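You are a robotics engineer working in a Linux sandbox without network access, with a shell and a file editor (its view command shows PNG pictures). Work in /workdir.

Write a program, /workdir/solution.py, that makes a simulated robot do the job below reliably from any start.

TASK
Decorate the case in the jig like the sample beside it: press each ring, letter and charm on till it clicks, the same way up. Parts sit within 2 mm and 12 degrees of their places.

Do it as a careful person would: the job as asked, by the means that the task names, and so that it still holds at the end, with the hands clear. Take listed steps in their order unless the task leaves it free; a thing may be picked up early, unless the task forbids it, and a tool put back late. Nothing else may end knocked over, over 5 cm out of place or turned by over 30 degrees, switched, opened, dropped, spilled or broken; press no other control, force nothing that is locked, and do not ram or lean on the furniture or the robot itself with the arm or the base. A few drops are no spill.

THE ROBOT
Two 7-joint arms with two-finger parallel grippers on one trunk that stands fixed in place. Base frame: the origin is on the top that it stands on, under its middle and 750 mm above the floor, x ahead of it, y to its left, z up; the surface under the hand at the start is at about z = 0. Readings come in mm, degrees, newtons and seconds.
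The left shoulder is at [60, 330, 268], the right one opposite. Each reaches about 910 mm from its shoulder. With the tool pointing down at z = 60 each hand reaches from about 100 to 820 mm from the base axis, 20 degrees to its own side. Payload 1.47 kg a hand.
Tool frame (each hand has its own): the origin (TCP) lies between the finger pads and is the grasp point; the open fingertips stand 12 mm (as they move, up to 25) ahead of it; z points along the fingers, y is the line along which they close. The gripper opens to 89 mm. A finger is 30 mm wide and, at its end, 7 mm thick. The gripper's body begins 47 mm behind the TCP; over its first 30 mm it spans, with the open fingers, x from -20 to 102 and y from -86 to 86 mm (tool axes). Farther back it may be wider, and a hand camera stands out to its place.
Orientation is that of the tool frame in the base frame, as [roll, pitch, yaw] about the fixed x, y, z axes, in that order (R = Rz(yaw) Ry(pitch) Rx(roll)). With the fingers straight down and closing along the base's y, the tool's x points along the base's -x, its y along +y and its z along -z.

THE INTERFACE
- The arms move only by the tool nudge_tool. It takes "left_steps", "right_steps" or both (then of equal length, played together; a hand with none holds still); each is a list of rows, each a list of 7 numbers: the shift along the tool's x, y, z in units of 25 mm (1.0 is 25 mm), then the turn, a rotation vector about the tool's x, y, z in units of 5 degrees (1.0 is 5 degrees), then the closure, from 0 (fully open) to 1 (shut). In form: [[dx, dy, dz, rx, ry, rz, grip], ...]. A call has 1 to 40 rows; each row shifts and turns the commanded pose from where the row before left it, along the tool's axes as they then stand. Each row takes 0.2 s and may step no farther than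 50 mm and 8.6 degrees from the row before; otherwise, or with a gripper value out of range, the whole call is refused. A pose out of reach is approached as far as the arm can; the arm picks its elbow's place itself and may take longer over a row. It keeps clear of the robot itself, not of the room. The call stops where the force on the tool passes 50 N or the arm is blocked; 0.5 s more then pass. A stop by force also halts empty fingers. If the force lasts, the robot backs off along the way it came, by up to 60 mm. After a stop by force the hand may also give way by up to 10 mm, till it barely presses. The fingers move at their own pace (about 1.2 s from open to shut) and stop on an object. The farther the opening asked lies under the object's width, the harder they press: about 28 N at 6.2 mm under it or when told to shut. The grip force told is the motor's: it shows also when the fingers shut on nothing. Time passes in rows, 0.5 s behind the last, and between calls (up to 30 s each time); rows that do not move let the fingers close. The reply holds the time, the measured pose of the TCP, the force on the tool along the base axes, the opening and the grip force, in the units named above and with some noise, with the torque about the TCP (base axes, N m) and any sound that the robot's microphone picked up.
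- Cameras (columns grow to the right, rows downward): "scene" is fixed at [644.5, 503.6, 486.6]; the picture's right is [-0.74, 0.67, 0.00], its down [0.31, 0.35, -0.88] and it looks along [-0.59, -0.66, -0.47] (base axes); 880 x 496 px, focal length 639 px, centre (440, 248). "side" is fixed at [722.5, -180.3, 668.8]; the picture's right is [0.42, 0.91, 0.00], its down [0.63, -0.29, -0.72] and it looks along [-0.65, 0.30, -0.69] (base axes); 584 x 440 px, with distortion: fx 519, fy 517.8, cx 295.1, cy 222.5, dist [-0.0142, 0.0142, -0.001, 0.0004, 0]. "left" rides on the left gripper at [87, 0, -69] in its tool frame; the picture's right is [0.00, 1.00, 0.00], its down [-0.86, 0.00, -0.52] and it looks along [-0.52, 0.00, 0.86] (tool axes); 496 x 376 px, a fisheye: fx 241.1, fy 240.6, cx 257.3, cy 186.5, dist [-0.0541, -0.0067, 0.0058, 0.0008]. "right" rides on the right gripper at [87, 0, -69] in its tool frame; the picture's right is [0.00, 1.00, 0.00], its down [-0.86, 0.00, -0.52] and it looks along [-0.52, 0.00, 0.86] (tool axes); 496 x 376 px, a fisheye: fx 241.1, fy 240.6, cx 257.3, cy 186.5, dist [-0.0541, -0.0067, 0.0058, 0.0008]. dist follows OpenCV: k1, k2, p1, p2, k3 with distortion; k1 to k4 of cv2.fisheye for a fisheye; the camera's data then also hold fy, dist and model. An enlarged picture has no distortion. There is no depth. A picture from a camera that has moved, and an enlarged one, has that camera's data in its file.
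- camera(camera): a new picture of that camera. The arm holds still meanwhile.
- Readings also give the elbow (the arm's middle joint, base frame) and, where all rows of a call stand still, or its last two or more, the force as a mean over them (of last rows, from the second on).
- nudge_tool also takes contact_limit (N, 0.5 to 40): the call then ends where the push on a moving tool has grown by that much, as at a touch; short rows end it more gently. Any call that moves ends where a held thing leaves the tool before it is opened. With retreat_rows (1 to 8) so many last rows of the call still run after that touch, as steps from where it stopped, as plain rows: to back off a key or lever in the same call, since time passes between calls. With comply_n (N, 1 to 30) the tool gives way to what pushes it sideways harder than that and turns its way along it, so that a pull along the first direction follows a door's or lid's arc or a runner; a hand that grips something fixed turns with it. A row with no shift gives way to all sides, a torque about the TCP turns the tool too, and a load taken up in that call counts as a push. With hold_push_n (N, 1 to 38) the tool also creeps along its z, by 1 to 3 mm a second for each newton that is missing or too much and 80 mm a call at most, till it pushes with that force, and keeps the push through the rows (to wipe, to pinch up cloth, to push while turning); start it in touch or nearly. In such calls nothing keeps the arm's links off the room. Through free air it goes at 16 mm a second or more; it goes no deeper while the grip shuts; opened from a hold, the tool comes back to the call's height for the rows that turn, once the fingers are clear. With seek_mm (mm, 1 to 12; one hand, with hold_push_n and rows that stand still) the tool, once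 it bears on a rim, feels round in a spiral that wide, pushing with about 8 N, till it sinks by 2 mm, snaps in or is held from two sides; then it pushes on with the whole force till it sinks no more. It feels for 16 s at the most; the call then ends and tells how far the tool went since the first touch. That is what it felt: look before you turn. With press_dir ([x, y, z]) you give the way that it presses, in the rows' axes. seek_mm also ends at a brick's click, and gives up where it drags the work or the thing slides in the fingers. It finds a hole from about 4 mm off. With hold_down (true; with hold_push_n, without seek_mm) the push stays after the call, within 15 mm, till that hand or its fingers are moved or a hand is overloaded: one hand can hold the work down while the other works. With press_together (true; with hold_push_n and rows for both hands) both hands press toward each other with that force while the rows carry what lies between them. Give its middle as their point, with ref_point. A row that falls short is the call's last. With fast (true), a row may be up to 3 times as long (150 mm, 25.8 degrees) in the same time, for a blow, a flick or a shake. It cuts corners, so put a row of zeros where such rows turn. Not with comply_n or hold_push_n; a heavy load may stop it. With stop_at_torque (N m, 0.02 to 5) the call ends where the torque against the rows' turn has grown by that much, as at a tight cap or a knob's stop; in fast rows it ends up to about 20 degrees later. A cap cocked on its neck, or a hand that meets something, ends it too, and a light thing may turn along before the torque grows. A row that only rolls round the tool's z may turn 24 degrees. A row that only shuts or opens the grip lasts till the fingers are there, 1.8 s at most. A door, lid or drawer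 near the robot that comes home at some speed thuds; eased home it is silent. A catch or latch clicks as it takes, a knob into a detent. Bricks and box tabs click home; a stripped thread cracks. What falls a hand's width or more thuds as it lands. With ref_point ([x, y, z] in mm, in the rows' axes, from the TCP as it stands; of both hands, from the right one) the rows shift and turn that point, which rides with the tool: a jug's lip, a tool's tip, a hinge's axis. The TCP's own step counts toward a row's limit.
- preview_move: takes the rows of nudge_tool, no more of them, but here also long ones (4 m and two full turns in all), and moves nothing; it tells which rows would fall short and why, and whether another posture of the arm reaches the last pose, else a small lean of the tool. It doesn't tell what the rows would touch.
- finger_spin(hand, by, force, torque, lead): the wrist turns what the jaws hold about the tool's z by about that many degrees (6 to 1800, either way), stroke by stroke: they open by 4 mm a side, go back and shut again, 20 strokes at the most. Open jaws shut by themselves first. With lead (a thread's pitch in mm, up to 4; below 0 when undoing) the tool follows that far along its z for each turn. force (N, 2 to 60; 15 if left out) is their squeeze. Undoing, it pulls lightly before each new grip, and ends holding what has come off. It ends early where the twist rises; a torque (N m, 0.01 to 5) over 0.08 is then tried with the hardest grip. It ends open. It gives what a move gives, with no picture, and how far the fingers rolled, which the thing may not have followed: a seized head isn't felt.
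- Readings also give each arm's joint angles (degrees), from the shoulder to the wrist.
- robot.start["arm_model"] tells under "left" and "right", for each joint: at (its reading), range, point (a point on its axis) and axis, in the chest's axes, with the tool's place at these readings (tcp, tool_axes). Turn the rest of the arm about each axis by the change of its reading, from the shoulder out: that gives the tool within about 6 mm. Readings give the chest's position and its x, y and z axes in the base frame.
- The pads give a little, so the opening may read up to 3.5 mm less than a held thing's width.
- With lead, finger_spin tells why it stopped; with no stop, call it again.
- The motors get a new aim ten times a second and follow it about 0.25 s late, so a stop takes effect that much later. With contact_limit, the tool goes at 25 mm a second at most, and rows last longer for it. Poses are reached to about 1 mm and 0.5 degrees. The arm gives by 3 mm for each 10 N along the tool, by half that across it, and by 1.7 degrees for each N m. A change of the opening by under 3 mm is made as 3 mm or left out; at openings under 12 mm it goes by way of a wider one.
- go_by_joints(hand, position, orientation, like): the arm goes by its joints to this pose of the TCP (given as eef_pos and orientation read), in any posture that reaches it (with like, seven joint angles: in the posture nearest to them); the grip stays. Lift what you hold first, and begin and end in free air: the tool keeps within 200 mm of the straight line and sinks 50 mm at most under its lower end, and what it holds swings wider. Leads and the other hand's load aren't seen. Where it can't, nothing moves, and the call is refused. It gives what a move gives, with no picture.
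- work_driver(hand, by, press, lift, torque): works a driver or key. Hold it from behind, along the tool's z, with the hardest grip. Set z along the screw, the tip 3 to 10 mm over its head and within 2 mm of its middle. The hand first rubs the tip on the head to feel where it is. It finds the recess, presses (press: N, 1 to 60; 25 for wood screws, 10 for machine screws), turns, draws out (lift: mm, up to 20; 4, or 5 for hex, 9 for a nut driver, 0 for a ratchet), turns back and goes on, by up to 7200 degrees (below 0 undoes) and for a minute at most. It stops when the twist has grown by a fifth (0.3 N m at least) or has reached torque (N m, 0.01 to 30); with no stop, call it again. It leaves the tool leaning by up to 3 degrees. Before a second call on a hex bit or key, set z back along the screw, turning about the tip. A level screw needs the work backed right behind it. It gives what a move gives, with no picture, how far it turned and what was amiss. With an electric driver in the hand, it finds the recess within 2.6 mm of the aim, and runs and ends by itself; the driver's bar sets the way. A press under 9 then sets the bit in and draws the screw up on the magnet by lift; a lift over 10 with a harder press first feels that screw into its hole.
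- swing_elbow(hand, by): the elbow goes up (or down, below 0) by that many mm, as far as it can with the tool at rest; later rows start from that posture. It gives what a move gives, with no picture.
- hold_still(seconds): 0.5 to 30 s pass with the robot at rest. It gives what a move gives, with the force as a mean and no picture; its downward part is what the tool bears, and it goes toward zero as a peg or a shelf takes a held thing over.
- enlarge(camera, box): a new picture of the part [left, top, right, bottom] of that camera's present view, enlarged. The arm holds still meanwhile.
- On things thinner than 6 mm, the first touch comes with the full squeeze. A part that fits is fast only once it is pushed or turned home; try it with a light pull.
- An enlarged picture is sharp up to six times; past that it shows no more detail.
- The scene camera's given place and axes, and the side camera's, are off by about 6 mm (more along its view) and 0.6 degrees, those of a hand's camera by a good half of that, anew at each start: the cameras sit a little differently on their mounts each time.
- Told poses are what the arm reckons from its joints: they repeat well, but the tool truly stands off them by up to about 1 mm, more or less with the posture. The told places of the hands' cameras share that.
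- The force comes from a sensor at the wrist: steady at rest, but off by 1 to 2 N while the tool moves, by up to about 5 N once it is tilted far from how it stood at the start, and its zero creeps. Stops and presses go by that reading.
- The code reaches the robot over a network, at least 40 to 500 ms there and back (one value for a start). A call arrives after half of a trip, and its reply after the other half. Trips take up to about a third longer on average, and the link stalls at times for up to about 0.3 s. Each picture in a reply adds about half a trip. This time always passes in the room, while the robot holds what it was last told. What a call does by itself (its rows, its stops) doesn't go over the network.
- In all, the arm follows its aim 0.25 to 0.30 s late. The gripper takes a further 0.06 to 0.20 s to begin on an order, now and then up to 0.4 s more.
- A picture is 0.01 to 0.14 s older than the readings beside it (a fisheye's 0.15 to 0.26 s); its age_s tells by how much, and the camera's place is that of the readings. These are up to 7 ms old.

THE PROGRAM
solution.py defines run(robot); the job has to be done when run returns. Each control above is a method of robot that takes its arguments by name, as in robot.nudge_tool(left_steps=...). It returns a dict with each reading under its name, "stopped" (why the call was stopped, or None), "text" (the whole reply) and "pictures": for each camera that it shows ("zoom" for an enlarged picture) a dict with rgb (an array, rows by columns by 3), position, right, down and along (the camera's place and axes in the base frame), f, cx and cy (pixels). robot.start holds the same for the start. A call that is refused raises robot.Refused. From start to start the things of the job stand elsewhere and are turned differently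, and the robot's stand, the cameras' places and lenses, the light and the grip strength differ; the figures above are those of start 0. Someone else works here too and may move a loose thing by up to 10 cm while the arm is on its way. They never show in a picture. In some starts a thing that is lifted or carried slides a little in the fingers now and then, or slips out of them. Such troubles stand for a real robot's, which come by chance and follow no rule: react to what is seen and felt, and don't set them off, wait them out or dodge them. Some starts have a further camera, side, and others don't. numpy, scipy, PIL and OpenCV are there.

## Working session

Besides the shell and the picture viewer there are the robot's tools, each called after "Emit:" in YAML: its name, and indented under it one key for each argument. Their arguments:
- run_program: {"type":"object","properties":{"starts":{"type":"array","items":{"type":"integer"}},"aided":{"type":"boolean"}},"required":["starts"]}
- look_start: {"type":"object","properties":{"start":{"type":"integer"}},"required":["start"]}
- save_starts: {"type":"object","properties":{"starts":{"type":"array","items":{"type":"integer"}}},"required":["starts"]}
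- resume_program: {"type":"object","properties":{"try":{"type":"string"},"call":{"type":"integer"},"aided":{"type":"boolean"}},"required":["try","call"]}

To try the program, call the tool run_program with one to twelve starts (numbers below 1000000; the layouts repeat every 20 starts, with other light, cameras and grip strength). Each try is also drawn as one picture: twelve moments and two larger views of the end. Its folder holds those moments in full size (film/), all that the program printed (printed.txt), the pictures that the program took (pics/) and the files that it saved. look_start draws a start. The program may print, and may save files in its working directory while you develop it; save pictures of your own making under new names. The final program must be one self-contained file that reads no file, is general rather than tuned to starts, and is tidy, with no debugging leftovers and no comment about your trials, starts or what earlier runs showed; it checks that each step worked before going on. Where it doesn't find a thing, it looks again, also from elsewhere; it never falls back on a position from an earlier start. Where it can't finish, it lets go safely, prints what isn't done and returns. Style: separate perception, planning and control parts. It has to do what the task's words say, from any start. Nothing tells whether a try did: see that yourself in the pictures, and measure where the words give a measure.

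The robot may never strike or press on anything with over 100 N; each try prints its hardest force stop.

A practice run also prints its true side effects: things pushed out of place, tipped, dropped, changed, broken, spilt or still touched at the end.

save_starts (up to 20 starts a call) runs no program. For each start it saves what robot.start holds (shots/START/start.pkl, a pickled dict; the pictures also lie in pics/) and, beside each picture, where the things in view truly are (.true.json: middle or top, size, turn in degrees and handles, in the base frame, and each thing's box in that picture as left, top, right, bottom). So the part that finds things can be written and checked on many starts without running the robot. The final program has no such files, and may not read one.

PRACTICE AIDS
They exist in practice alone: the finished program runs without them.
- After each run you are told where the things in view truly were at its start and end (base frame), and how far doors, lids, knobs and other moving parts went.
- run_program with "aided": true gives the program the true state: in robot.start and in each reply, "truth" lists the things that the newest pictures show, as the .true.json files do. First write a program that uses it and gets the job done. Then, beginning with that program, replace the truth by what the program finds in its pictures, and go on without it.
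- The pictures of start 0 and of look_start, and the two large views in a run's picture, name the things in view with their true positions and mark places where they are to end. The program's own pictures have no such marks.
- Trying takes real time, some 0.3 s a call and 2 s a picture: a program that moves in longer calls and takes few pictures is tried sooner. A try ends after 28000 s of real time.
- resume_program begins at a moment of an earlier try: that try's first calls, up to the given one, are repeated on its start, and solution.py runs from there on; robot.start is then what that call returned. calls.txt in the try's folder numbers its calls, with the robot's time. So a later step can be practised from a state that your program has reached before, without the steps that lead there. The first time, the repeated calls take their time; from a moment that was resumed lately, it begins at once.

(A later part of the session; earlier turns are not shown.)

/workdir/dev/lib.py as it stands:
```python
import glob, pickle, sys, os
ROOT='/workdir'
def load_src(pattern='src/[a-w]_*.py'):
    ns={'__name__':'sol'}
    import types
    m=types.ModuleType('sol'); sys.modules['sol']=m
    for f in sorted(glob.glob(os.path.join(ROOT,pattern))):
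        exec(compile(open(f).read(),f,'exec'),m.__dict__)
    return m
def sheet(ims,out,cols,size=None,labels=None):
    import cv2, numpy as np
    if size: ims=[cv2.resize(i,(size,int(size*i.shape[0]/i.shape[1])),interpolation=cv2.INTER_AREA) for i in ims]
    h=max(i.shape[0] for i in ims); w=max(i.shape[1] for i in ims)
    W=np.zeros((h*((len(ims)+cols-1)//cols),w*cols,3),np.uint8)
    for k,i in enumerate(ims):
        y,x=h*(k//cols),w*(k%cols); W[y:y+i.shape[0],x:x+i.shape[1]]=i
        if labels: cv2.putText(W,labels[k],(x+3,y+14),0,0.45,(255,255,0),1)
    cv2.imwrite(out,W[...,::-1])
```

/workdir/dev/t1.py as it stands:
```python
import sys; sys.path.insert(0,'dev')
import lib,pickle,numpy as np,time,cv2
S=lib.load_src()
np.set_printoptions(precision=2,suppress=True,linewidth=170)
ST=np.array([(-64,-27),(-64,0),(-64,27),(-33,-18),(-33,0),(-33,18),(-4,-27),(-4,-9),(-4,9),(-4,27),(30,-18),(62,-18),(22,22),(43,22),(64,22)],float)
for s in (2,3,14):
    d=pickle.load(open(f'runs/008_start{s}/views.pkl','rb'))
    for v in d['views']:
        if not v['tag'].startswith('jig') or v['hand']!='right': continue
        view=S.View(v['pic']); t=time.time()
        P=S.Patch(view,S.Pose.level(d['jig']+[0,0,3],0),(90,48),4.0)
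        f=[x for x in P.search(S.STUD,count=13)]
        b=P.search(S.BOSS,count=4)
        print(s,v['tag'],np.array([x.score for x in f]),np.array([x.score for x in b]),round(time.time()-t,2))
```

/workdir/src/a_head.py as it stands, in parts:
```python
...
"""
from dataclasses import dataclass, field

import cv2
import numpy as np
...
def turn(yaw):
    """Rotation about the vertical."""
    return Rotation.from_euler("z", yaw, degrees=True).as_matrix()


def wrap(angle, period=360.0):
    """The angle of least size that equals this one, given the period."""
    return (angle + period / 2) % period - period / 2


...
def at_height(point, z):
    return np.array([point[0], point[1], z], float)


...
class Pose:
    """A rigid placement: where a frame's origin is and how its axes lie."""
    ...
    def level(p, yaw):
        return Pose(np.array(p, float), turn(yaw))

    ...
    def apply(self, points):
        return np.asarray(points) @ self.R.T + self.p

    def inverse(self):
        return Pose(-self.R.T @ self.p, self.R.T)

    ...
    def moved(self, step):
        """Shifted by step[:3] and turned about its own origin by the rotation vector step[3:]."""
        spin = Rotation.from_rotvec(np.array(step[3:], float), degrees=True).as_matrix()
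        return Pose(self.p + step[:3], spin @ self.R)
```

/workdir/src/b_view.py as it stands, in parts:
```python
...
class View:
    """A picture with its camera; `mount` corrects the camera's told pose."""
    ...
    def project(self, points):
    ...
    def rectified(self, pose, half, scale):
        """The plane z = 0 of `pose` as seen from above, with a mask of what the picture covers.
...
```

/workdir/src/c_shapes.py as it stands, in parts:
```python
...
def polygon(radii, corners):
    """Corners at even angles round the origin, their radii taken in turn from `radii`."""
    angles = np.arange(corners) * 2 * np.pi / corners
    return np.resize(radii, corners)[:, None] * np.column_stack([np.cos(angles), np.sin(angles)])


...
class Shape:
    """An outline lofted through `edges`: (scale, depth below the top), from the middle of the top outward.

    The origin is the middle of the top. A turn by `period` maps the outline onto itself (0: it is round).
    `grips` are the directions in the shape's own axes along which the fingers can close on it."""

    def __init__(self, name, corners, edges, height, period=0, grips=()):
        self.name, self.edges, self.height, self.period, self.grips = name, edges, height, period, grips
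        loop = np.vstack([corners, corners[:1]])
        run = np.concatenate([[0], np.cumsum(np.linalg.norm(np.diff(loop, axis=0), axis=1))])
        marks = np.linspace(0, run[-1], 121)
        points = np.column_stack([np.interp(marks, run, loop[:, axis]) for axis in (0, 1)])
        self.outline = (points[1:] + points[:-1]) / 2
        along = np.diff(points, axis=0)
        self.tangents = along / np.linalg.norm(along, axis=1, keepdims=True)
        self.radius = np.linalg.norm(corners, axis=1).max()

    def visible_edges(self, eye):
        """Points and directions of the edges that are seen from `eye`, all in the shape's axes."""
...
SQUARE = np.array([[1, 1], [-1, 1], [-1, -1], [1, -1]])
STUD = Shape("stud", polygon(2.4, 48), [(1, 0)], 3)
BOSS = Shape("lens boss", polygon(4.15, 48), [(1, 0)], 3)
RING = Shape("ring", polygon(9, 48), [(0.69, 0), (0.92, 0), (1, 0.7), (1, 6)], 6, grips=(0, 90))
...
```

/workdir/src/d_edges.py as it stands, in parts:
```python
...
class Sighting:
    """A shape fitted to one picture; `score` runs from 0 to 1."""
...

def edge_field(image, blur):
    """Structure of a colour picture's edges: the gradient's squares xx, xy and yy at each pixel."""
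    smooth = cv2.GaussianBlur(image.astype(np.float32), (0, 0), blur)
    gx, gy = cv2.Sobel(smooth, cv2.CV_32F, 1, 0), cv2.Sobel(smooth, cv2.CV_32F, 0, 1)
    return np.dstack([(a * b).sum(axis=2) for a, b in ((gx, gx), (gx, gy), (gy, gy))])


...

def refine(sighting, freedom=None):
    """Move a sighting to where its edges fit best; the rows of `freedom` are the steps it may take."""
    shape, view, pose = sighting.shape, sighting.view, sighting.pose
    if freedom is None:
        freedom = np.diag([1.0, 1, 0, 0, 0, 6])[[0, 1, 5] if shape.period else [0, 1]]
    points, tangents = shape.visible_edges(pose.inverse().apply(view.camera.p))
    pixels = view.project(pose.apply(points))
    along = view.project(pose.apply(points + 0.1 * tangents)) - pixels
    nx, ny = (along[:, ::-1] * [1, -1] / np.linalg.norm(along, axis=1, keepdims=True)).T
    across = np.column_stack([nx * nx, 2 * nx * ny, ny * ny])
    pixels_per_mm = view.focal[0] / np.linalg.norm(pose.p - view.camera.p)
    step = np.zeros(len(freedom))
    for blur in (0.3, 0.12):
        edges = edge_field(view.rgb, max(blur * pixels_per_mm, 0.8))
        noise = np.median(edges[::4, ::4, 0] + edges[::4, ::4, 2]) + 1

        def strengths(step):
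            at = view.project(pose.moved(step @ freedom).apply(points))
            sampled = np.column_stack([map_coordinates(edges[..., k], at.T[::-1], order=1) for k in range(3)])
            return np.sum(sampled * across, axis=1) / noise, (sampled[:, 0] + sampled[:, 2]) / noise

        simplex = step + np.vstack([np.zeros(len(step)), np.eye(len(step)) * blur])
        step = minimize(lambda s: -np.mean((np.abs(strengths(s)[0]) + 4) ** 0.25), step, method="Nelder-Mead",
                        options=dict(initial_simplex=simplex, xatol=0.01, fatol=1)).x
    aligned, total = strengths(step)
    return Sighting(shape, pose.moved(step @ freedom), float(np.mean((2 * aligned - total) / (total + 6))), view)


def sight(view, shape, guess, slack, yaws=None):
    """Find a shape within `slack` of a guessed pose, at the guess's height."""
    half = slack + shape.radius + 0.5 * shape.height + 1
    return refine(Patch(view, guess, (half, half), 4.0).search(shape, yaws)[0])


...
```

```bash
cd /workdir && cat > dev/t2.py <<'E'
import sys; sys.path.insert(0,'dev')
import lib,pickle,numpy as np,time,cv2
S=lib.load_src()
ims=[];lab=[]
for s in (2,3,14):
    d=pickle.load(open(f'runs/008_start{s}/views.pkl','rb'))
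    for i in (0,2,3,5,6,8,9,11):
        v=d['views'][i]
        view=S.View(v['pic'])
        im,m=view.rectified(S.Pose.level(d['jig']+[-4,0,3],0),(9,20),12)
        g=im.astype(float).mean(2); lo,hi=np.percentile(g,[0.5,99.5])
        ims.append(np.repeat(np.clip((g-lo)/(hi-lo)*255,0,255).astype(np.uint8)[...,None],3,2)); lab.append(f"{s} {v['tag'][4:]} {hi-lo:.0f}")
lib.sheet(ims,'pics/s.png',8,labels=lab)
E
python3 dev/t2.py
```

```text
(no output)
```

View /workdir/pics/s.png

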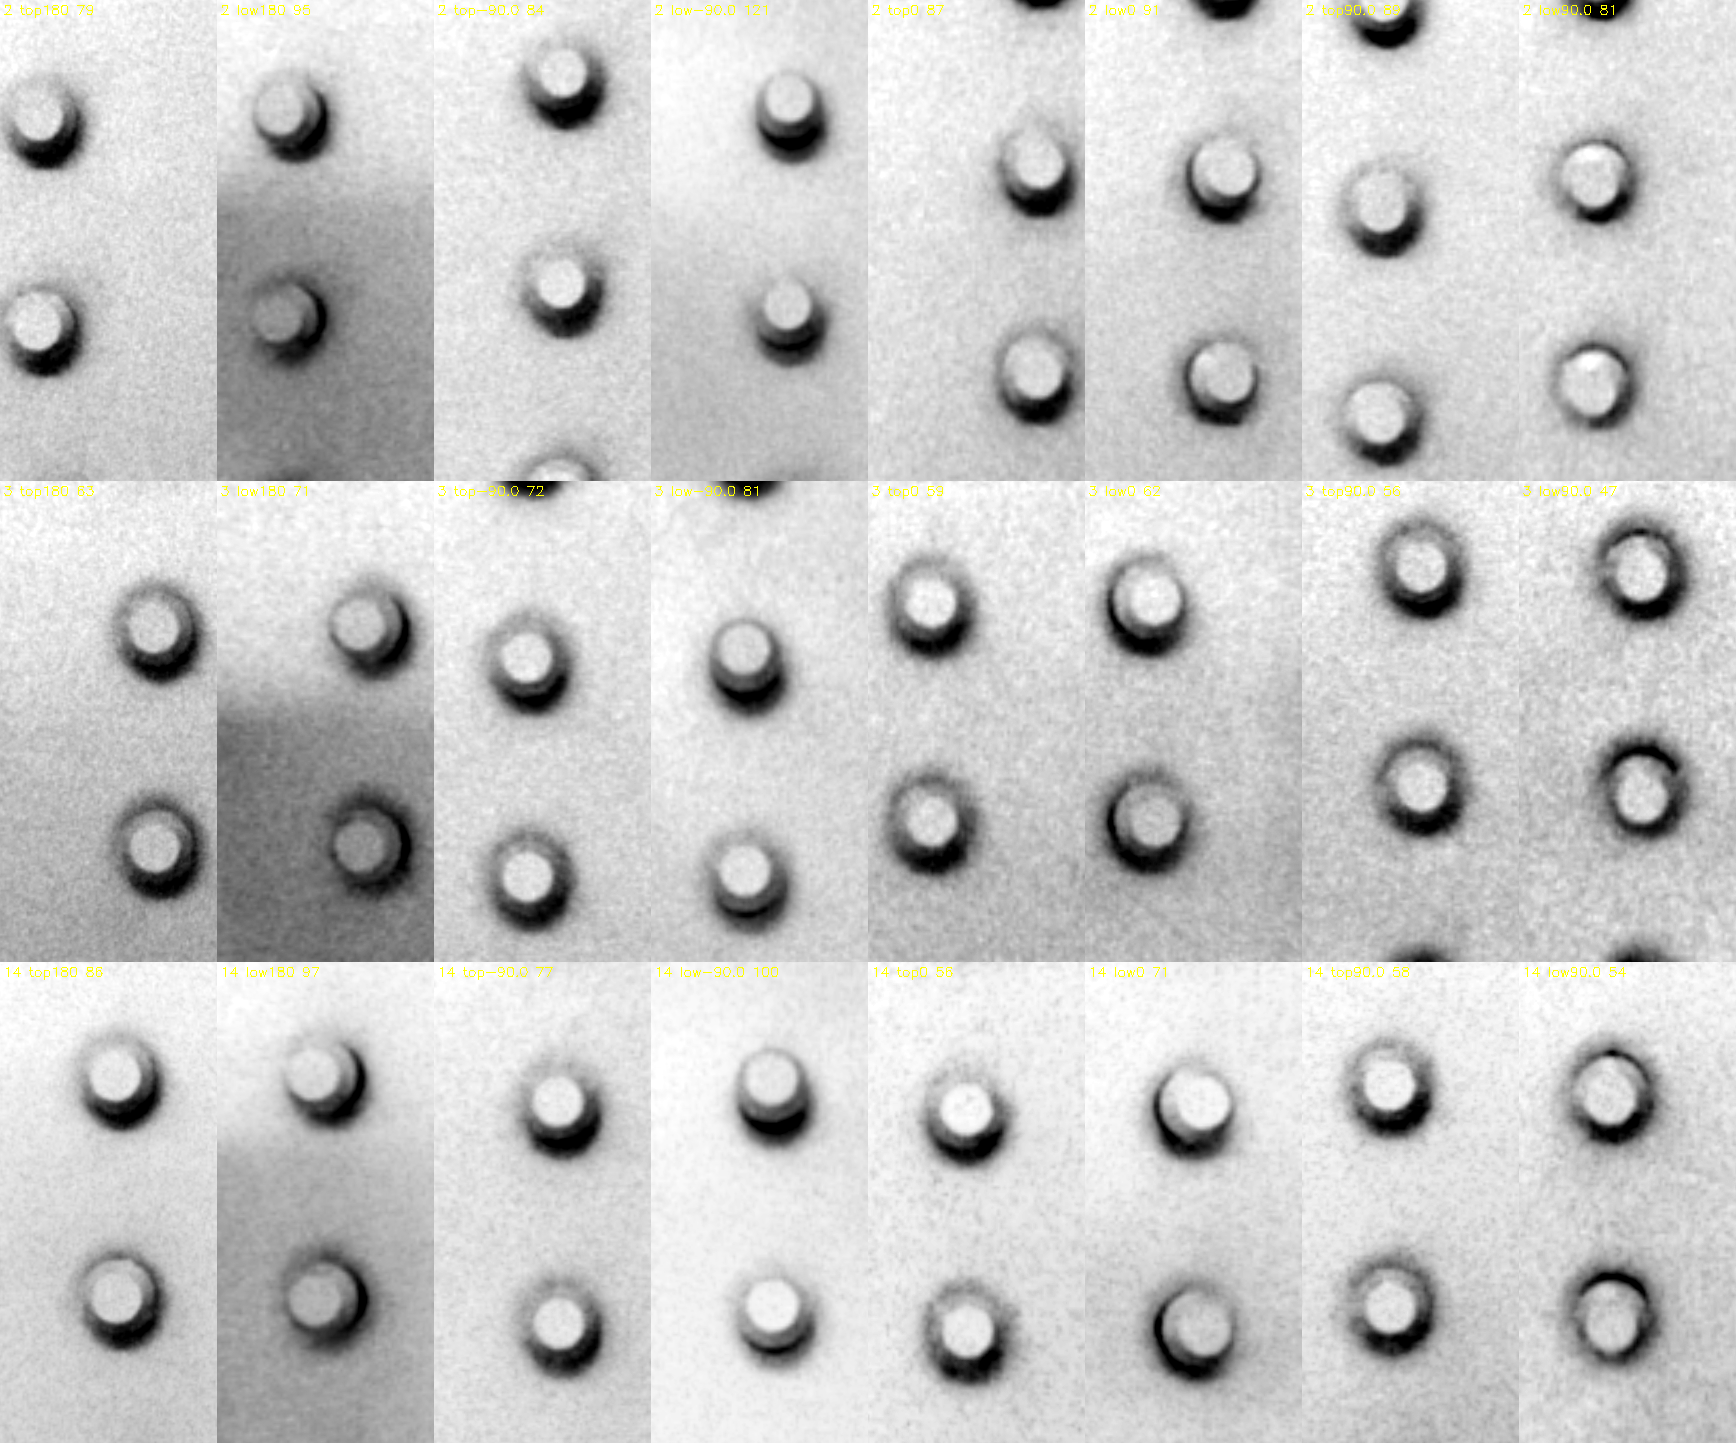

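```bash
cd /workdir && python3 - <<'E'
import re
p='src/c_shapes.py'; s=open(p).read()
s=s.replace('''    `grips` are the directions in the shape's own axes along which the fingers can close on it."""

    def __init__(self, name, corners, edges, height, period=0, grips=()):
        self.name, self.edges, self.height, self.period, self.grips = name, edges, height, period, grips
''','''    `grips` are the directions in the shape's own axes along which the fingers can close on it.
    `shade` is 1 for a shape that is always lighter than what is around it, and -1 for a darker one."""

    def __init__(self, name, corners, edges, height, period=0, grips=(), shade=0):
        self.name, self.edges, self.height = name, edges, height
        self.period, self.grips, self.shade = period, grips, shade
''')
s=s.replace('polygon(2.4, 48), [(1, 0)], 3)','polygon(2.1, 48), [(1, 0)], 3, shade=1)').replace('polygon(4.15, 48), [(1, 0)], 3)','polygon(4.15, 48), [(1, 0)], 3, shade=-1)')
open(p,'w').write(s)
p='src/d_edges.py'; s=open(p).read()
a=s.index('def edge_field'); b=s.index('def refine')
s=s[:a]+'''def gradients(image, blur):
    smooth = cv2.GaussianBlur(image.astype(np.float32), (0, 0), blur)
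    return cv2.Sobel(smooth, cv2.CV_32F, 1, 0), cv2.Sobel(smooth, cv2.CV_32F, 0, 1)


def edge_field(image, blur):
    """Structure of a colour picture's edges: the gradient's squares xx, xy and yy at each pixel."""
    gx, gy = gradients(image, blur)
    return [(a * b).sum(axis=2) for a, b in ((gx, gx), (gx, gy), (gy, gy))]


def peak_offset(left, middle, right):
    return 0.5 * (right - left) / max(2 * middle - left - right, 1e-6)


class Patch:
    """A level part of a picture, seen from above, in which shapes are searched for."""

    def __init__(self, view, pose, half, scale):
        self.view, self.pose, self.scale = view, pose, scale
        self.image, self.covered = view.rectified(pose, half, scale)
        self.middle = (np.array(self.image.shape[1::-1]) - 1) / 2

    def normalised(self, field, strength):
        """A field of edge directions in which every edge well above the grain counts the same."""
        grain = np.median(strength[self.covered]) if self.covered.any() else 0.0
        return (field * (self.covered / (strength + 5 * grain + 1))[..., None]).astype(np.float32)

    @cached_property
    def lines(self):
        """Edge directions by their doubled angles, whichever side is the lighter."""
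        xx, xy, yy = edge_field(self.image, 1.0)
        return self.normalised(np.dstack([xx - yy, 2 * xy]), xx + yy)

    @cached_property
    def slopes(self):
        """Edge directions, pointing to the lighter side."""
        slope = np.dstack(gradients(self.image.mean(axis=2), 1.0))
        size = np.linalg.norm(slope, axis=2)
        return self.normalised(slope * size[..., None], size ** 2)

    def agreement(self, shape, yaw):
        """For each pixel, how well the edges around it follow the shape's when it stands there."""
        eye = turn(-yaw) @ self.pose.inverse().apply(self.view.camera.p)
        points, tangents = shape.visible_edges(eye)
        points = eye + (points - eye) * eye[2] / (eye[2] - points[:, 2:])
        pixels = np.rint((points @ turn(yaw).T)[:, :2] * self.scale).astype(int)
        inward = np.arctan2(tangents[:, 1], tangents[:, 0]) + np.radians(yaw + 90)
        field, angles, sign = (self.slopes, inward, shape.shade) if shape.shade else (self.lines, 2 * inward, 1)
        reach = np.abs(pixels).max()
        kernel = np.zeros((2 * reach + 1, 2 * reach + 1, 2), np.float32)
        np.add.at(kernel, (pixels[:, 1] + reach, pixels[:, 0] + reach),
                  np.column_stack([np.cos(angles), np.sin(angles)]) * sign / len(points))
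        return cv2.matchTemplate(np.pad(field, ((reach, reach), (reach, reach), (0, 0))), kernel, cv2.TM_CCORR)

    def search(self, shape, yaws=None, count=1):
        """The best places for a shape, best first."""
        if yaws is None:
            yaws = np.arange(0, shape.period, 6.0) if shape.period else [0.0]
        maps = np.array([self.agreement(shape, yaw) for yaw in yaws])
        best = maps.max(axis=0)
        left, found = np.pad(best[1:-1, 1:-1], 1, constant_values=-1), []
        for _ in range(count):
            row, column = np.unravel_index(left.argmax(), left.shape)
            fine = np.clip([peak_offset(*best[row, column - 1:column + 2]),
                            peak_offset(*best[row - 1:row + 2, column])], -0.5, 0.5)
            place = at_height(([column, row] + fine - self.middle) / self.scale, 0)
            pose = self.pose @ Pose.level(place, yaws[maps[:, row, column].argmax()])
            found.append(Sighting(shape, pose, float(best[row, column]), self.view))
            cv2.circle(left, (int(column), int(row)), round((shape.radius + 4) * self.scale), -1, -1)
        return found


'''+s[b:]
s=s.replace('''        noise = np.median(edges[::4, ::4, 0] + edges[::4, ::4, 2]) + 1''','''        noise = np.median(edges[0] + edges[2]) + 1''').replace('map_coordinates(edges[..., k], at.T[::-1], order=1) for k in range(3)','map_coordinates(layer, at.T[::-1], order=1) for layer in edges')
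open(p,'w').write(s)
p='src/a_head.py'; s=open(p).read()
s=s.replace('from dataclasses import dataclass, field\n','from dataclasses import dataclass, field\nfrom functools import cached_property\n')
open(p,'w').write(s)
E
sed -i 's/(90,48),4.0/(90,48),5.0/' dev/t1.py; python3 dev/t1.py | awk 'NR%2==0 || NR%3==0'
```

```text
2 jig_top180 [0.81 0.78 0.76 0.73 0.71 0.67 0.49 0.48 0.46 0.46 0.44 0.44 0.44] [0.73 0.72 0.68 0.67] 0.14
2 jig_low180 [0.83 0.7  0.68 0.66 0.66 0.6  0.57 0.53 0.5  0.5  0.48 0.44 0.44] [0.69 0.69 0.69 0.66] 0.14
2 jig_top-90.0 [0.89 0.86 0.85 0.85 0.84 0.84 0.84 0.77 0.76 0.73 0.7  0.68 0.62] [0.75 0.74 0.74 0.72] 0.14
2 jig_low-90.0 [0.87 0.85 0.84 0.79 0.77 0.73 0.71 0.7  0.64 0.64 0.6  0.5  0.49] [0.77 0.73 0.7  0.7 ] 0.14
2 jig_top0 [0.81 0.8  0.76 0.76 0.75 0.67 0.44 0.43 0.41 0.41 0.41 0.41 0.4 ] [0.85 0.84 0.79 0.79] 0.13
2 jig_low0 [0.77 0.75 0.73 0.71 0.69 0.65 0.64 0.64 0.61 0.53 0.46 0.42 0.41] [0.85 0.8  0.77 0.74] 0.13
2 jig_top90.0 [0.74 0.74 0.73 0.73 0.72 0.72 0.71 0.71 0.67 0.67 0.61 0.52 0.5 ] [0.78 0.76 0.74 0.73] 0.13
2 jig_low90.0 [0.72 0.71 0.7  0.7  0.69 0.66 0.64 0.62 0.61 0.59 0.5  0.45 0.44] [0.89 0.87 0.83 0.75] 0.14
3 jig_top180 [0.9  0.89 0.87 0.86 0.85 0.83 0.48 0.44 0.43 0.43 0.42 0.41 0.41] [0.97 0.97 0.96 0.81] 0.14
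3 jig_low180 [0.9  0.88 0.85 0.75 0.74 0.71 0.69 0.62 0.61 0.56 0.46 0.45 0.45] [0.98 0.98 0.81 0.79] 0.13
3 jig_top-90.0 [0.95 0.95 0.95 0.95 0.94 0.93 0.93 0.92 0.91 0.86 0.45 0.44 0.41] [0.85 0.83 0.83 0.83] 0.16
3 jig_low-90.0 [0.93 0.93 0.92 0.92 0.87 0.86 0.84 0.74 0.57 0.47 0.43 0.41 0.41] [0.98 0.98 0.83 0.82] 0.13
3 jig_top0 [0.94 0.93 0.9  0.9  0.84 0.83 0.43 0.42 0.42 0.42 0.42 0.41 0.4 ] [0.98 0.98 0.98 0.87] 0.13
3 jig_low0 [0.93 0.9  0.89 0.84 0.83 0.81 0.69 0.6  0.6  0.54 0.47 0.43 0.43] [0.98 0.98 0.98 0.83] 0.13
3 jig_top90.0 [0.91 0.91 0.9  0.9  0.89 0.88 0.87 0.87 0.86 0.82 0.72 0.56 0.5 ] [0.83 0.82 0.8  0.8 ] 0.13
3 jig_low90.0 [0.83 0.83 0.79 0.78 0.78 0.76 0.72 0.71 0.66 0.51 0.5  0.45 0.42] [0.98 0.98 0.84 0.81] 0.14
14 jig_top180 [0.91 0.91 0.87 0.86 0.85 0.82 0.52 0.47 0.46 0.43 0.43 0.43 0.42] [0.99 0.99 0.99 0.83] 0.14
14 jig_low180 [0.9  0.9  0.83 0.82 0.8  0.79 0.77 0.75 0.61 0.6  0.54 0.48 0.46] [1.   1.   0.86 0.84] 0.13
14 jig_top-90.0 [0.97 0.96 0.96 0.95 0.95 0.95 0.95 0.92 0.92 0.92 0.7  0.54 0.49] [0.84 0.84 0.84 0.83] 0.12
14 jig_low-90.0 [0.97 0.96 0.95 0.93 0.92 0.9  0.79 0.77 0.67 0.62 0.61 0.59 0.59] [1.   1.   0.87 0.86] 0.12
14 jig_top0 [0.95 0.94 0.93 0.91 0.83 0.8  0.43 0.42 0.41 0.41 0.4  0.4  0.4 ] [1.   0.99 0.99 0.89] 0.12
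14 jig_low0 [0.94 0.93 0.9  0.89 0.82 0.79 0.73 0.69 0.64 0.58 0.57 0.49 0.46] [1.   1.   0.99 0.84] 0.13
14 jig_top90.0 [0.95 0.94 0.94 0.94 0.94 0.94 0.92 0.92 0.91 0.89 0.56 0.47 0.46] [0.86 0.86 0.84 0.83] 0.13
14 jig_low90.0 [0.84 0.84 0.83 0.8  0.77 0.74 0.73 0.67 0.65 0.56 0.52 0.49 0.41] [1.   0.99 0.86 0.85] 0.13
```

```bash
cd /workdir && cat > src/e_cases.py <<'E'


# ---------------------------------------------------------------- perception: the cases and their studs

CASE_SIZE = np.array([164.0, 80.0])


@dataclass
class Case:
    """A phone case; its pose lies in the middle of its top, with x along its length."""
    pose: Pose
    bare: float                 # share of its top that nothing covers

    def holds(self, point, margin=0.0):
        return bool(np.all(np.abs(self.pose.inverse().apply(point)[:2]) < CASE_SIZE / 2 + margin))


def find_cases(view, middle, half):
    """The lilac cases that a picture shows whole, taken to lie at the height of `middle`."""
    patch = Patch(view, Pose.level(middle, 0), half, 1.0)
    red, green, blue = np.moveaxis(cv2.GaussianBlur(patch.image.astype(np.float32), (0, 0), 1.0), 2, 0)
    lilac = (blue > 80) & (blue > 0.93 * red) & (red > green + 0.03 * blue) & (blue > 1.09 * green) & patch.covered
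    joined = cv2.morphologyEx(lilac.astype(np.uint8), cv2.MORPH_CLOSE, np.ones((21, 21), np.uint8))
    joined = cv2.morphologyEx(joined, cv2.MORPH_OPEN, np.ones((15, 15), np.uint8))
    cases = []
    for contour in cv2.findContours(joined, cv2.RETR_EXTERNAL, cv2.CHAIN_APPROX_SIMPLE)[0]:
        centre, size, angle = cv2.minAreaRect(contour)
        if np.all(np.abs(np.array([max(size), min(size)]) / CASE_SIZE - 1) < 0.17):
            inside = cv2.fillPoly(np.zeros_like(joined), [cv2.convexHull(contour)], 1) > 0
            yaw = wrap(angle + 90 * (size[1] > size[0]), 180)
            cases.append(Case(Pose.level(middle + at_height(centre - patch.middle, 0), yaw), lilac[inside].mean()))
    return cases


def find_studs(view, case):
    """The studs and lens bosses that a picture shows bare on a case."""
    patch = Patch(view, case.pose.moved([0, 0, STUD.height, 0, 0, 0]), CASE_SIZE / 2 + 12, 5.0)
    grey = patch.image.mean(axis=2)
    case_grey = np.percentile(grey[patch.covered], 75) if patch.covered.any() else 0.0
    found = []
    for shape in (BOSS, STUD):
        for sighting in patch.search(shape, count=24):
            middle, around = (patch.colours(sighting.pose, polygon(radius, 12)).mean(axis=1) for radius in (1.5, 7.5))
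            dark = middle.max() < 0.55 * around.min()
            if sighting.score > 0.55 and around.min() > 0.55 * case_grey and dark == (shape is BOSS):
                found.append(sighting)
    return found


def pair_up(points, pattern, slack, tolerance):
    """Match points to a pattern that is shifted against them by up to `slack`: the shift and the index pairs."""
    gaps = pattern[None, :, :2] - points[:, None, :2]
    shifts = [np.zeros(2), *gaps[np.linalg.norm(gaps, axis=2) < slack]]
    shift = min(shifts, key=lambda s: np.minimum(np.linalg.norm(gaps - s, axis=2).min(axis=1), tolerance).sum())
    misses = np.linalg.norm(gaps - shift, axis=2)
    return shift, [(i, row.argmin()) for i, row in enumerate(misses) if row.min() < tolerance]


def adjust_mount(views, case):
    """Correct a hand camera's mount so that all its pictures of the case agree on where the studs are.

    Gives the mount, the studs as (shape, point) and the typical disagreement left."""
    landmarks, seen = [], []
    for view in views:
        found = find_studs(view, case)
        if len(found) < 3:
            continue
        points = np.array([sighting.pose.p for sighting in found])
        shift, pairs = np.zeros(2), []
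        if landmarks:
            shift, pairs = pair_up(points, np.array([point for _, point in landmarks]), 20, 5)
        pairs = dict(pairs)
        for i, sighting in enumerate(found):
            if i not in pairs:
                pairs[i] = len(landmarks)
            landmarks[pairs[i]:pairs[i] + 1] = [(sighting.shape, points[i] + at_height(shift, 0))]
            seen.append((pairs[i], view.told, view.camera.inverse().apply(points[i])))
    index = np.array([i for i, _, _ in seen], int)
    if len(seen) < 2 * len(landmarks) + 6:
        return None
    told_p, told_r = np.array([told.p for _, told, _ in seen]), np.array([told.R for _, told, _ in seen])
    rays = np.array([ray for _, _, ray in seen])
    counts = np.bincount(index)

    def spots(x):
        mount = IDENTITY.moved(x[:6])
        eyes, aims = told_p + told_r @ mount.p, np.einsum("nij,nj->ni", told_r @ mount.R, rays)
        return eyes + aims * (x[6] - eyes[:, 2:]) / aims[:, 2:]

    def residuals(x):
        hits = spots(x)
        means = np.column_stack([np.bincount(index, hits[:, axis]) / counts for axis in (0, 1)])
        return np.concatenate([(hits[:, :2] - means[index]).ravel(), x[:3] * 0.05, x[3:6] * 0.3])

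    fit = least_squares(residuals, [0] * 6 + [case.pose.p[2] + STUD.height], loss="soft_l1", f_scale=0.3)
    hits = spots(fit.x)
    studs = [(shape, np.median(hits[index == i], axis=0)) for i, (shape, _) in enumerate(landmarks) if counts[i] > 1]
    return IDENTITY.moved(fit.x[:6]), studs, 1.5 * np.median(np.abs(fit.fun[:-6]))
E
python3 - <<'E'
p='/workdir/src/d_edges.py'; s=open(p).read()
s=s.replace('''    def normalised(self''','''    def colours(self, pose, offsets):
        """The colours at level offsets from a pose."""
        places = self.pose.inverse().apply(pose.apply(np.pad(offsets, ((0, 0), (0, 1)))))
        columns, rows = np.clip(np.rint(places[:, :2] * self.scale + self.middle), 0, 2 * self.middle).astype(int).T
        return self.image[rows, columns] * self.covered[rows, columns, None].astype(float)

    def normalised(self''')
open(p,'w').write(s)
p='/workdir/src/a_head.py'; s=open(p).read()
s+='''

IDENTITY = Pose(np.zeros(3), np.eye(3))
'''
open(p,'w').write(s)
E
cat > dev/t1.py <<'E'
import sys; sys.path.insert(0,'dev')
import lib,pickle,numpy as np,time,cv2,json
S=lib.load_src()
np.set_printoptions(precision=2,suppress=True,linewidth=170)
for s in range(20):
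    st=pickle.load(open(f'shots/{s}/start.pkl','rb'))
    T=json.load(open(f'shots/{s}/pics/000_scene.true.json'))['things']
    h=[t for t in T if 'holder' in t['name']][0]['centre']; jig=np.array([h[0]+50,h[1]-133])
    out=''
    for c in ('left','right','scene'):
        out+=f' | {c}'
        for k in S.find_cases(S.View(st['pictures'][c]),np.array([400,0,25.]),(350,650)): out+=f' {(k.pose.p[:2]-jig).round()} {k.pose.yaw:.0f} {k.bare:.2f}'
    print(s,out)
ST=np.array([(-64,-27),(-64,0),(-64,27),(-33,-18),(-33,0),(-33,18),(-4,-27),(-4,-9),(-4,9),(-4,27),(30,-18),(62,-18),(22,22),(43,22),(64,22)],float)
M={}
for s in (2,3,14):
    d=pickle.load(open(f'runs/008_start{s}/views.pkl','rb'))
    for h in ('right','left'):
        V=[S.View(v['pic']) for v in d['views'] if v['tag'].startswith('jig') and v['hand']==h]
        t=time.time()
        mount,studs,rms=S.adjust_mount(V,S.Case(S.Pose.level(S.at_height(d['jig'],25),0),1))
        P=np.array([p for _,p in studs])-d['jig']
        e=np.array([p[:2]-ST[np.linalg.norm(ST-p[:2],axis=1).argmin()] for p in P])
        print(s,h,mount.p,S.Rotation.from_matrix(mount.R).as_rotvec(degrees=True),len(studs),sum(k is S.BOSS for k,_ in studs),'z',P[0,2].round(2),'rms',round(rms,2),'off',e.mean(0),e.std(0),round(time.time()-t,1))
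        M[s,h]=(mount.p+V[0].told.R.T@[0,0,3-P[0,2]],mount.R)
        if s==3: print(P[:,:2].T)
pickle.dump(M,open('dev/mounts.pkl','wb'))
E
python3 dev/t1.py
```

```text
0  | left [-4. -4.] 0 0.99 [  -6. -199.] 0 0.63 | right [-2.  1.] 0 0.99 [  -4. -204.] 0 0.69 | scene [-16. -13.] 0 0.97 [  -8. -199.] -1 0.58
1  | left [-2. -1.] 0 0.99 [  -5. -202.] 0 0.64 | right [-3.  0.] 0 1.00 [  -3. -206.] 1 0.65 | scene [-3. 19.] -1 0.98 [   3. -212.] 0 0.52
2  | left [-2. -2.] 0 0.99 [  -1. -201.] -1 0.61 | right [4. 0.] 0 0.99 [  16. -210.] 0 0.64 | scene [-4. 10.] 0 0.99 [   8. -209.] 0 0.50
3  | left [4. 4.] 0 0.99 [  -5. -199.] 0 0.67 | right [-4.  6.] 0 0.99 [   2. -211.] 0 0.66 | scene [3. 8.] 0 0.99 [  26. -216.] 0 0.53
4  | left [ 4. -1.] 0 0.99 [   4. -199.] 0 0.63 | right [8. 1.] 0 0.99 [   7. -211.] -1 0.65 | scene [-12.  -4.] 0 0.95 [   1. -178.] 0 0.47
5  | left [-4.  4.] 0 0.99 | right [ 2. -5.] 0 1.00 [   2. -213.] -1 0.71 | scene [-3.  5.] 0 0.98 [   4. -166.] 0 0.56
6  | left [ 1. -1.] -0 0.98 [  -0. -199.] 0 0.59 | right [-1.  6.] 0 1.00 [   0. -212.] 0 0.61 | scene [-1. 16.] 0 0.99 [  29. -212.] 0 0.56
7  | left [ 4. -5.] 0 0.99 [   1. -204.] 0 0.60 | right [ 5. -4.] 0 0.99 [  10. -216.] 0 0.62 | scene [  14. -214.] 0 0.54
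8  | left [-2. -2.] 0 0.99 [  -2. -200.] 0 0.60 | right [ 3. -2.] 0 0.99 [   2. -208.] 0 0.65 | scene
9  | left [ 0. -4.] 0 0.99 [  -3. -200.] 0 0.66 | right [-4.  8.] 0 0.99 [   4. -208.] 0 0.65 | scene [-2. -1.] 1 0.97 [  -6. -171.] 2 0.53
10  | left [ 0. -1.] 0 0.99 [   0. -202.] 0 0.65 | right [-5.  8.] 0 0.99 [  -5. -211.] 0 0.66 | scene [  -2. -201.] 0 0.52
11  | left [9. 0.] 0 0.98 [  10. -196.] 0 0.65 | right [-6.  8.] 0 0.99 [  -4. -211.] 0 0.68 | scene [-2. -2.] 0 0.99 [   6. -220.] 0 0.60
12  | left | right [1. 8.] 0 0.99 [   4. -210.] 0 0.66 | scene [-28.  18.] 0 0.99 [  -5. -206.] -1 0.56
13  | left | right | scene [-10.  10.] 0 0.98 [  15. -213.] 0 0.53
14  | left [-4. -1.] 0 0.98 [  -3. -196.] 0 0.61 | right [8. 6.] 0 0.98 | scene
15  | left | right [ 8. -4.] 0 0.99 [  14. -214.] 0 0.63 | scene [15. -6.] 1 0.98 [  32. -224.] 0 0.54
16  | left [4. 0.] 0 0.98 [  -3. -198.] 0 0.65 | right [14. -2.] 0 0.99 | scene [ 2. 12.] 0 0.98 [   4. -219.] 0 0.59
17  | left [  14. -193.] 0 0.66 | right [2. 2.] 0 0.99 [  10. -214.] 0 0.65 | scene [  -6. -176.] 1 0.49
18  | left [-2. -2.] 0 0.99 [  -4. -199.] 0 0.67 | right [-0. 14.] -1 0.99 [  -2. -202.] -1 0.66 | scene [-17.  14.] 0 0.99 [  -3. -210.] 0 0.52
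19  | left [-2.  2.] 0 0.99 [  -4. -192.] 0 0.65 | right [ 8. -4.] 0 0.99 [   6. -208.] 0 0.66 | scene [-12. -10.] 0 0.97
2 right [-3.77 -2.31 -5.42] [0.45 0.41 0.15] 15 3 z 0.25 rms 0.21 off [-0.55  0.36] [0.2  0.28] 2.0
2 left [-2.13  4.85 -1.56] [-0.01  0.16  0.04] 15 3 z 12.12 rms 0.22 off [0.78 0.13] [0.13 0.14] 2.0
3 right [ 0.5   6.5  -2.21] [ 0.08  0.31 -0.3 ] 15 3 z 11.32 rms 0.14 off [-0.02  0.11] [0.1  0.16] 1.9
[[-32.99 -63.89 -64.    -4.06 -32.88 -33.15  -3.9  -64.21  -3.99  -4.14  63.97  42.96  21.93  62.02  30.09]
 [  0.08 -27.05  -0.21   9.11 -17.98  17.99 -26.9   26.89  -8.91  27.13  22.35  22.32  22.24 -17.65 -17.74]]
3 left [-4.86  2.49  1.14] [-0.29 -0.07 -0.01] 15 3 z 9.71 rms 0.12 off [-0.61 -0.13] [0.1  0.08] 1.8
[[-33.66 -64.73 -33.67 -33.69 -64.73  -4.66  -4.65  -4.65 -64.7   -4.65  63.56  21.53  42.56  29.51  61.41]
 [-18.25  26.94  -0.18  17.89  -0.15  -9.23   8.87 -27.24 -27.2   26.97  21.98  21.97  21.97 -18.23 -18.11]]
14 right [-0.21  0.2   2.84] [ 0.09 -0.45  0.13] 15 3 z 6.2 rms 0.11 off [0.03 0.11] [0.24 0.48] 1.9
14 left [-3.2   2.77  0.73] [-0.11 -0.23  0.15] 15 3 z 8.89 rms 0.11 off [ 0.01 -0.19] [0.14 0.24] 2.0
```

```bash
cd /workdir && cat >> dev/lib.py <<'E'
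def overlay(S,sg,zoom=None,size=330,col=(0,255,0)):
    import cv2, numpy as np
    v=sg.view; pts,_=sg.shape.visible_edges(sg.pose.inverse().apply(v.camera.p)); px=v.project(sg.pose.apply(pts))
    c=(px.min(0)+px.max(0))/2; h=(px.max(0)-px.min(0)).max()*0.65; k=size/(2*h)
    M=np.array([[k,0,size/2-k*c[0]],[0,k,size/2-k*c[1]]])
    im=cv2.warpAffine(v.rgb,M,(size,size),flags=cv2.INTER_CUBIC)
    for p in (px@M[:,:2].T+M[:,2])[::2]: cv2.circle(im,(int(p[0]*16),int(p[1]*16)),12,col,-1,cv2.LINE_AA,4)
    return im
def shape_of(S,name):
    key={'lens':'ring','letter':'letter','holder':'ring holder','gem':'gem','star':'star','heart':'heart','flower':'flower'}
    n=[v for k,v in key.items() if k in name][0]
    return [s for s in S.PART_SHAPES if s.name==n][0]
E
cat > dev/t3.py <<'E'
import sys; sys.path.insert(0,'dev')
import lib,pickle,numpy as np,time,cv2,json
S=lib.load_src()
np.set_printoptions(precision=2,suppress=True,linewidth=170)
M=pickle.load(open('dev/mounts.pkl','rb'))
ims={};
for s,kind in ((2,'top'),(2,'obl'),(14,'top'),(14,'obl')):
    d=pickle.load(open(f'runs/008_start{s}/views.pkl','rb'))
    for v in d['views']:
        if not v['tag'].startswith(kind): continue
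        sh=lib.shape_of(S,v['tag']); view=S.View(v['pic'],S.Pose(*M[s,v['hand']]))
        top=v['p']+[0,0,sh.height/2]
        sg=S.sight(view,sh,S.Pose.level(top,0),4)
        ims[s,kind,sh.name]=(lib.overlay(S,sg,size=280),f"{sg.score:.2f} {(sg.pose.p-top)[:2]} {sg.pose.yaw:.1f}")
K=[(s,k,sh.name) for s,k in ((2,'top'),(2,'obl'),(14,'top'),(14,'obl')) for sh in S.PART_SHAPES]
lib.sheet([ims[k][0] for k in K],'pics/s.png',7,labels=[ims[k][1] for k in K])
E
python3 dev/t3.py
```

```text
(no output)
```

View /workdir/pics/s.png

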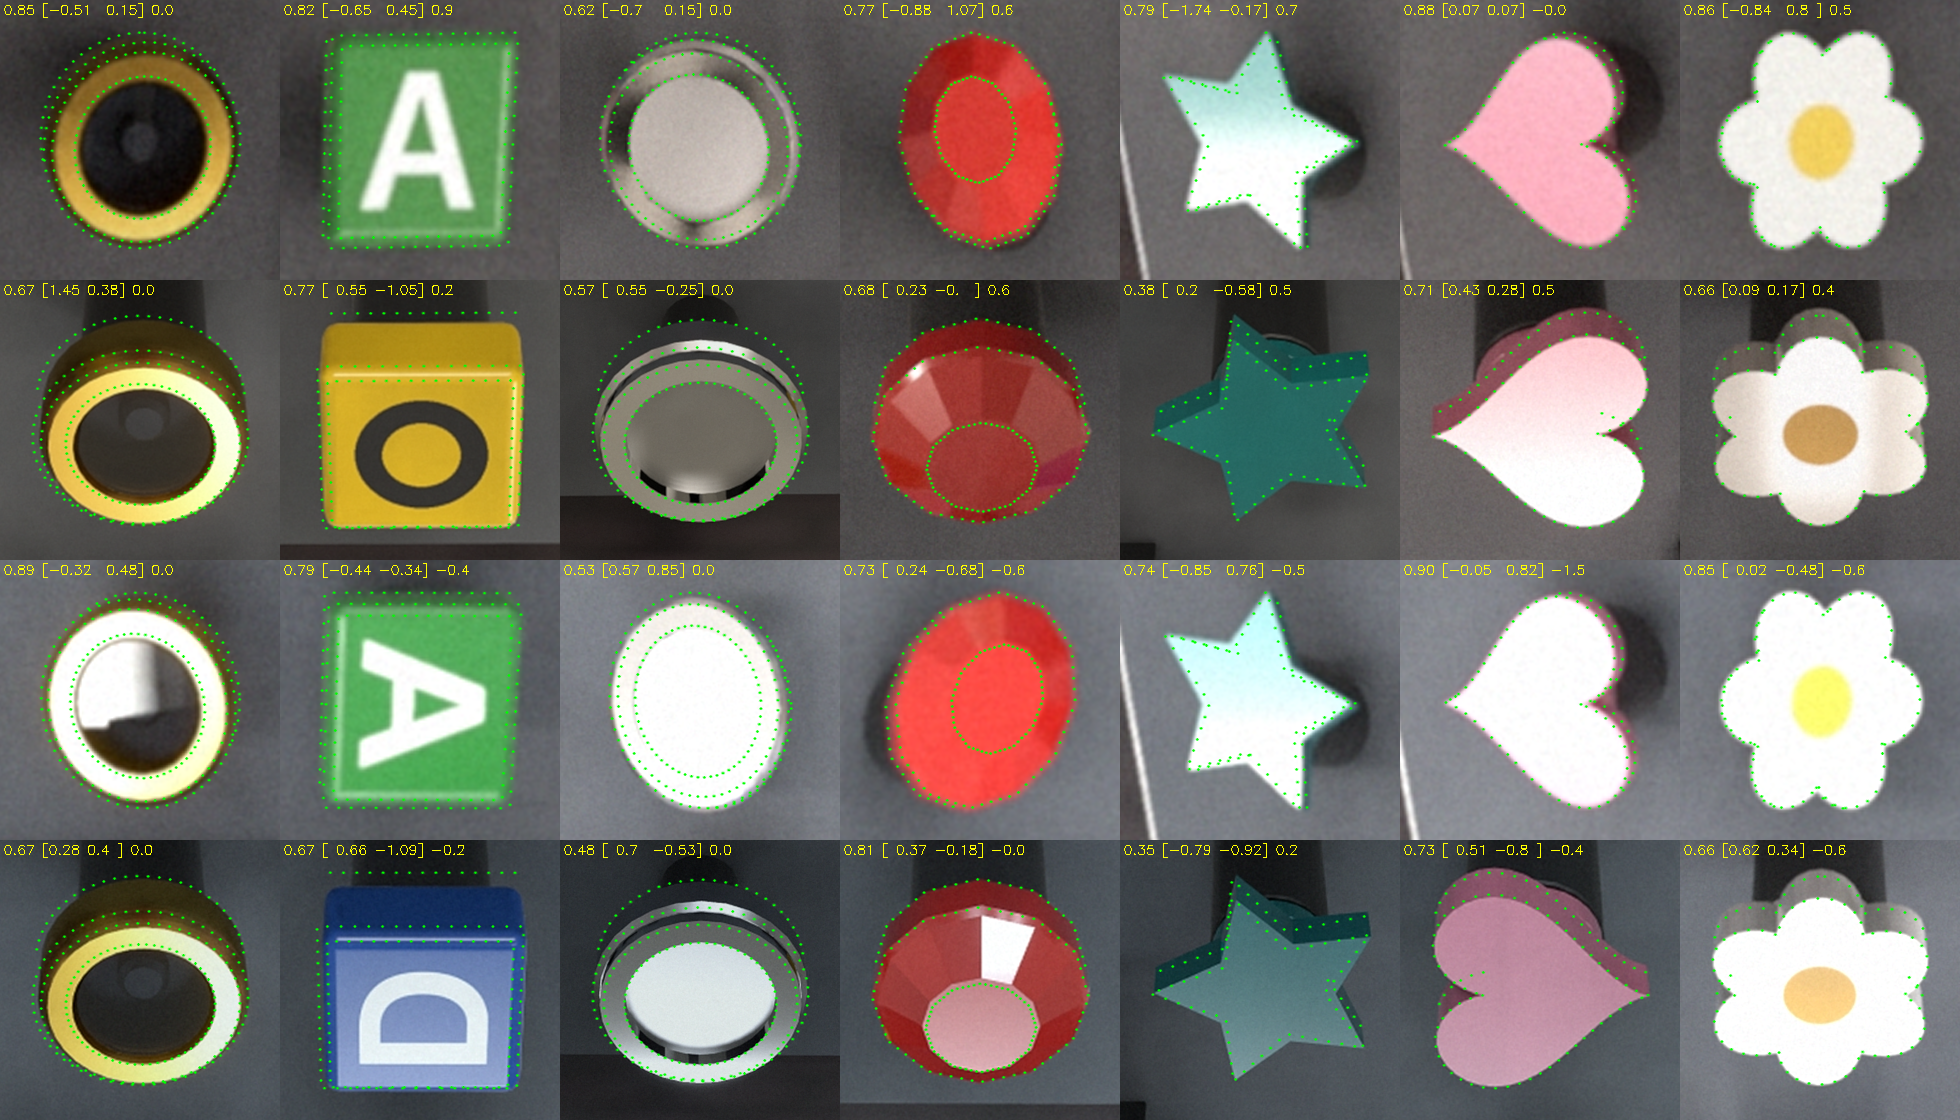

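```bash
cd /workdir && cat > dev/t4.py <<'E'
import sys; sys.path.insert(0,'dev')
import lib,pickle,numpy as np,time,cv2,json,copy
S=lib.load_src()
np.set_printoptions(precision=2,suppress=True,linewidth=170)
M=pickle.load(open('dev/mounts.pkl','rb'))
TOP={'ring':[(0.64,0),(0.89,0)],'letter':[(0.9,0)],'ring holder':[(0.7,0),(0.89,0)],'gem':[(0.5,0),(1,4.5)],'star':[(1,0)],'heart':[(1,0)],'flower':[(1,0)]}
sc=np.arange(0.4,1.15,0.01); dp=np.arange(-1,9.01,0.1)
acc={}
for s in (2,3,14):
    d=pickle.load(open(f'runs/008_start{s}/views.pkl','rb'))
    for v in d['views']:
        if not v['tag'].startswith('obl') or (s==3 and v['hand']=='left'): continue
        sh=lib.shape_of(S,v['tag']); view=S.View(v['pic'],S.Pose(*M[s,v['hand']]))
        top=v['p']+[0,0,sh.height/2]
        sg=S.sight(view,sh,S.Pose.level(top,0),4)
        if sh.name!='letter':
            s2=copy.copy(sh); s2.edges=TOP[sh.name]; sg.shape=s2; sg=S.refine(sg)
        E=S.edge_field(view.rgb,1.0); noise=np.median(E[0]+E[2])+1
        eye=sg.pose.inverse().apply(view.camera.p); out=sh.tangents[:,::-1]*[1,-1]; near=out@eye[:2]>-5
        for name,sel in (('near',near),('far',~near)):
            P=np.zeros((len(dp),len(sc),sel.sum(),3)); P[...,:2]=sc[None,:,None,None]*sh.outline[sel]; P[...,2]=-dp[:,None,None]
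            px=view.project(sg.pose.apply(P)); al=view.project(sg.pose.apply(P+0.1*np.pad(sh.tangents[sel],((0,0),(0,1)))))-px
            al/=np.linalg.norm(al,axis=-1,keepdims=True); nx,ny=al[...,1],-al[...,0]
            e=[S.map_coordinates(l,[px[...,1],px[...,0]],order=1) for l in E]
            val=((np.abs(e[0]*nx*nx+2*e[1]*nx*ny+e[2]*ny*ny)/noise+4)**0.25).mean(-1)
            acc.setdefault((name,sh.name),[]).append(val)
ims=[];lab=[]
for name in ('near','far'):
  for sh in S.PART_SHAPES:
    a=np.mean(acc[name,sh.name],0); im=cv2.resize(((a-a.min())/(a.max()-a.min())*255).astype(np.uint8),None,fx=3.6,fy=3.6)
    ims.append(cv2.applyColorMap(im,cv2.COLORMAP_VIRIDIS)[...,::-1]); lab.append(name+' '+sh.name)
    mx=(a==cv2.dilate(a,np.ones((7,7))))&(a>a.min()+0.15*(a.max()-a.min()))
    print(name,sh.name,len(acc[name,sh.name]),[(round(sc[j],2).item(),round(dp[i],1).item(),round(a[i,j],1).item()) for i,j in sorted(zip(*np.nonzero(mx)),key=lambda k:-a[k])[:7]])
lib.sheet(ims,'pics/s.png',7,labels=lab)
E
python3 dev/t4.py
```

```text
near ring 7 [(0.89, 0.1, 7.7), (0.66, -0.1, 7.2), (0.52, 5.2, 4.1), (0.58, 4.4, 4.1), (0.97, 6.2, 3.7), (0.99, 1.5, 2.6)]
near letter 16 [(0.88, -0.0, 4.0), (0.89, 0.7, 3.9), (0.89, 1.3, 3.7), (0.98, -0.3, 3.6), (0.97, -0.9, 3.6), (0.99, 0.3, 3.5), (1.03, 6.4, 3.2)]
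near ring holder 2 [(0.93, 2.0, 6.4), (1.0, 2.9, 6.3), (0.7, -0.0, 5.7), (0.93, -0.0, 5.7), (0.9, 5.2, 4.9), (0.88, 5.7, 4.9), (0.78, 7.9, 4.6)]
near gem 2 [(0.53, 0.6, 4.0), (1.01, 4.4, 4.0), (0.99, 8.4, 3.4), (0.65, 9.0, 3.0), (1.03, 2.7, 2.9), (0.96, 3.6, 2.7), (0.54, 9.0, 2.4)]
near star 2 [(1.09, -0.1, 3.1), (1.0, 4.4, 2.7), (0.58, 9.0, 2.1), (0.98, 7.0, 2.0), (0.98, 7.6, 2.0), (0.44, 6.3, 2.0), (0.76, 8.9, 1.9)]
near heart 2 [(0.99, -0.1, 5.9), (0.4, 6.8, 3.4), (0.56, 4.9, 3.4), (0.53, 5.3, 3.4), (0.99, 3.9, 3.1), (0.67, 7.9, 2.4), (0.59, 9.0, 2.4)]
near flower 3 [(1.0, -0.0, 6.0), (1.0, 4.0, 3.6), (0.4, 8.5, 3.5), (0.58, 6.1, 2.8), (0.63, 5.4, 2.7), (0.4, -1.0, 2.7), (0.68, 9.0, 2.6)]
far ring 7 [(0.66, 0.1, 8.3), (0.89, -0.0, 7.6), (0.92, 3.2, 4.4), (0.99, 4.0, 4.3)]
far letter 16 [(0.79, -1.0, 5.7), (0.88, -0.2, 5.7), (0.4, 7.0, 2.7), (0.4, 0.6, 2.6), (0.5, -1.0, 2.4), (0.58, 2.3, 2.4), (0.46, -1.0, 2.4)]
far ring holder 2 [(0.92, -0.1, 7.7), (0.7, 0.1, 7.1), (0.7, 2.0, 5.3), (0.72, 3.8, 4.1), (0.98, 4.8, 3.5), (1.04, 5.7, 3.5), (1.03, 7.5, 3.4)]
far gem 2 [(0.53, 0.5, 4.8), (1.0, 4.2, 4.1), (1.06, 6.1, 3.1), (0.5, -1.0, 3.1), (0.4, 9.0, 2.3), (1.02, 9.0, 2.0)]
far star 2 [(1.04, -0.3, 3.0), (1.11, 2.3, 1.8), (1.14, 3.6, 1.8), (1.14, 4.3, 1.7), (0.84, 5.8, 1.7)]
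far heart 2 [(0.98, -0.1, 6.5)]
far flower 3 [(1.0, -0.0, 6.0), (1.07, 8.8, 3.1), (0.4, 0.7, 2.7), (0.42, 8.9, 2.3), (0.59, 8.0, 2.2)]
```

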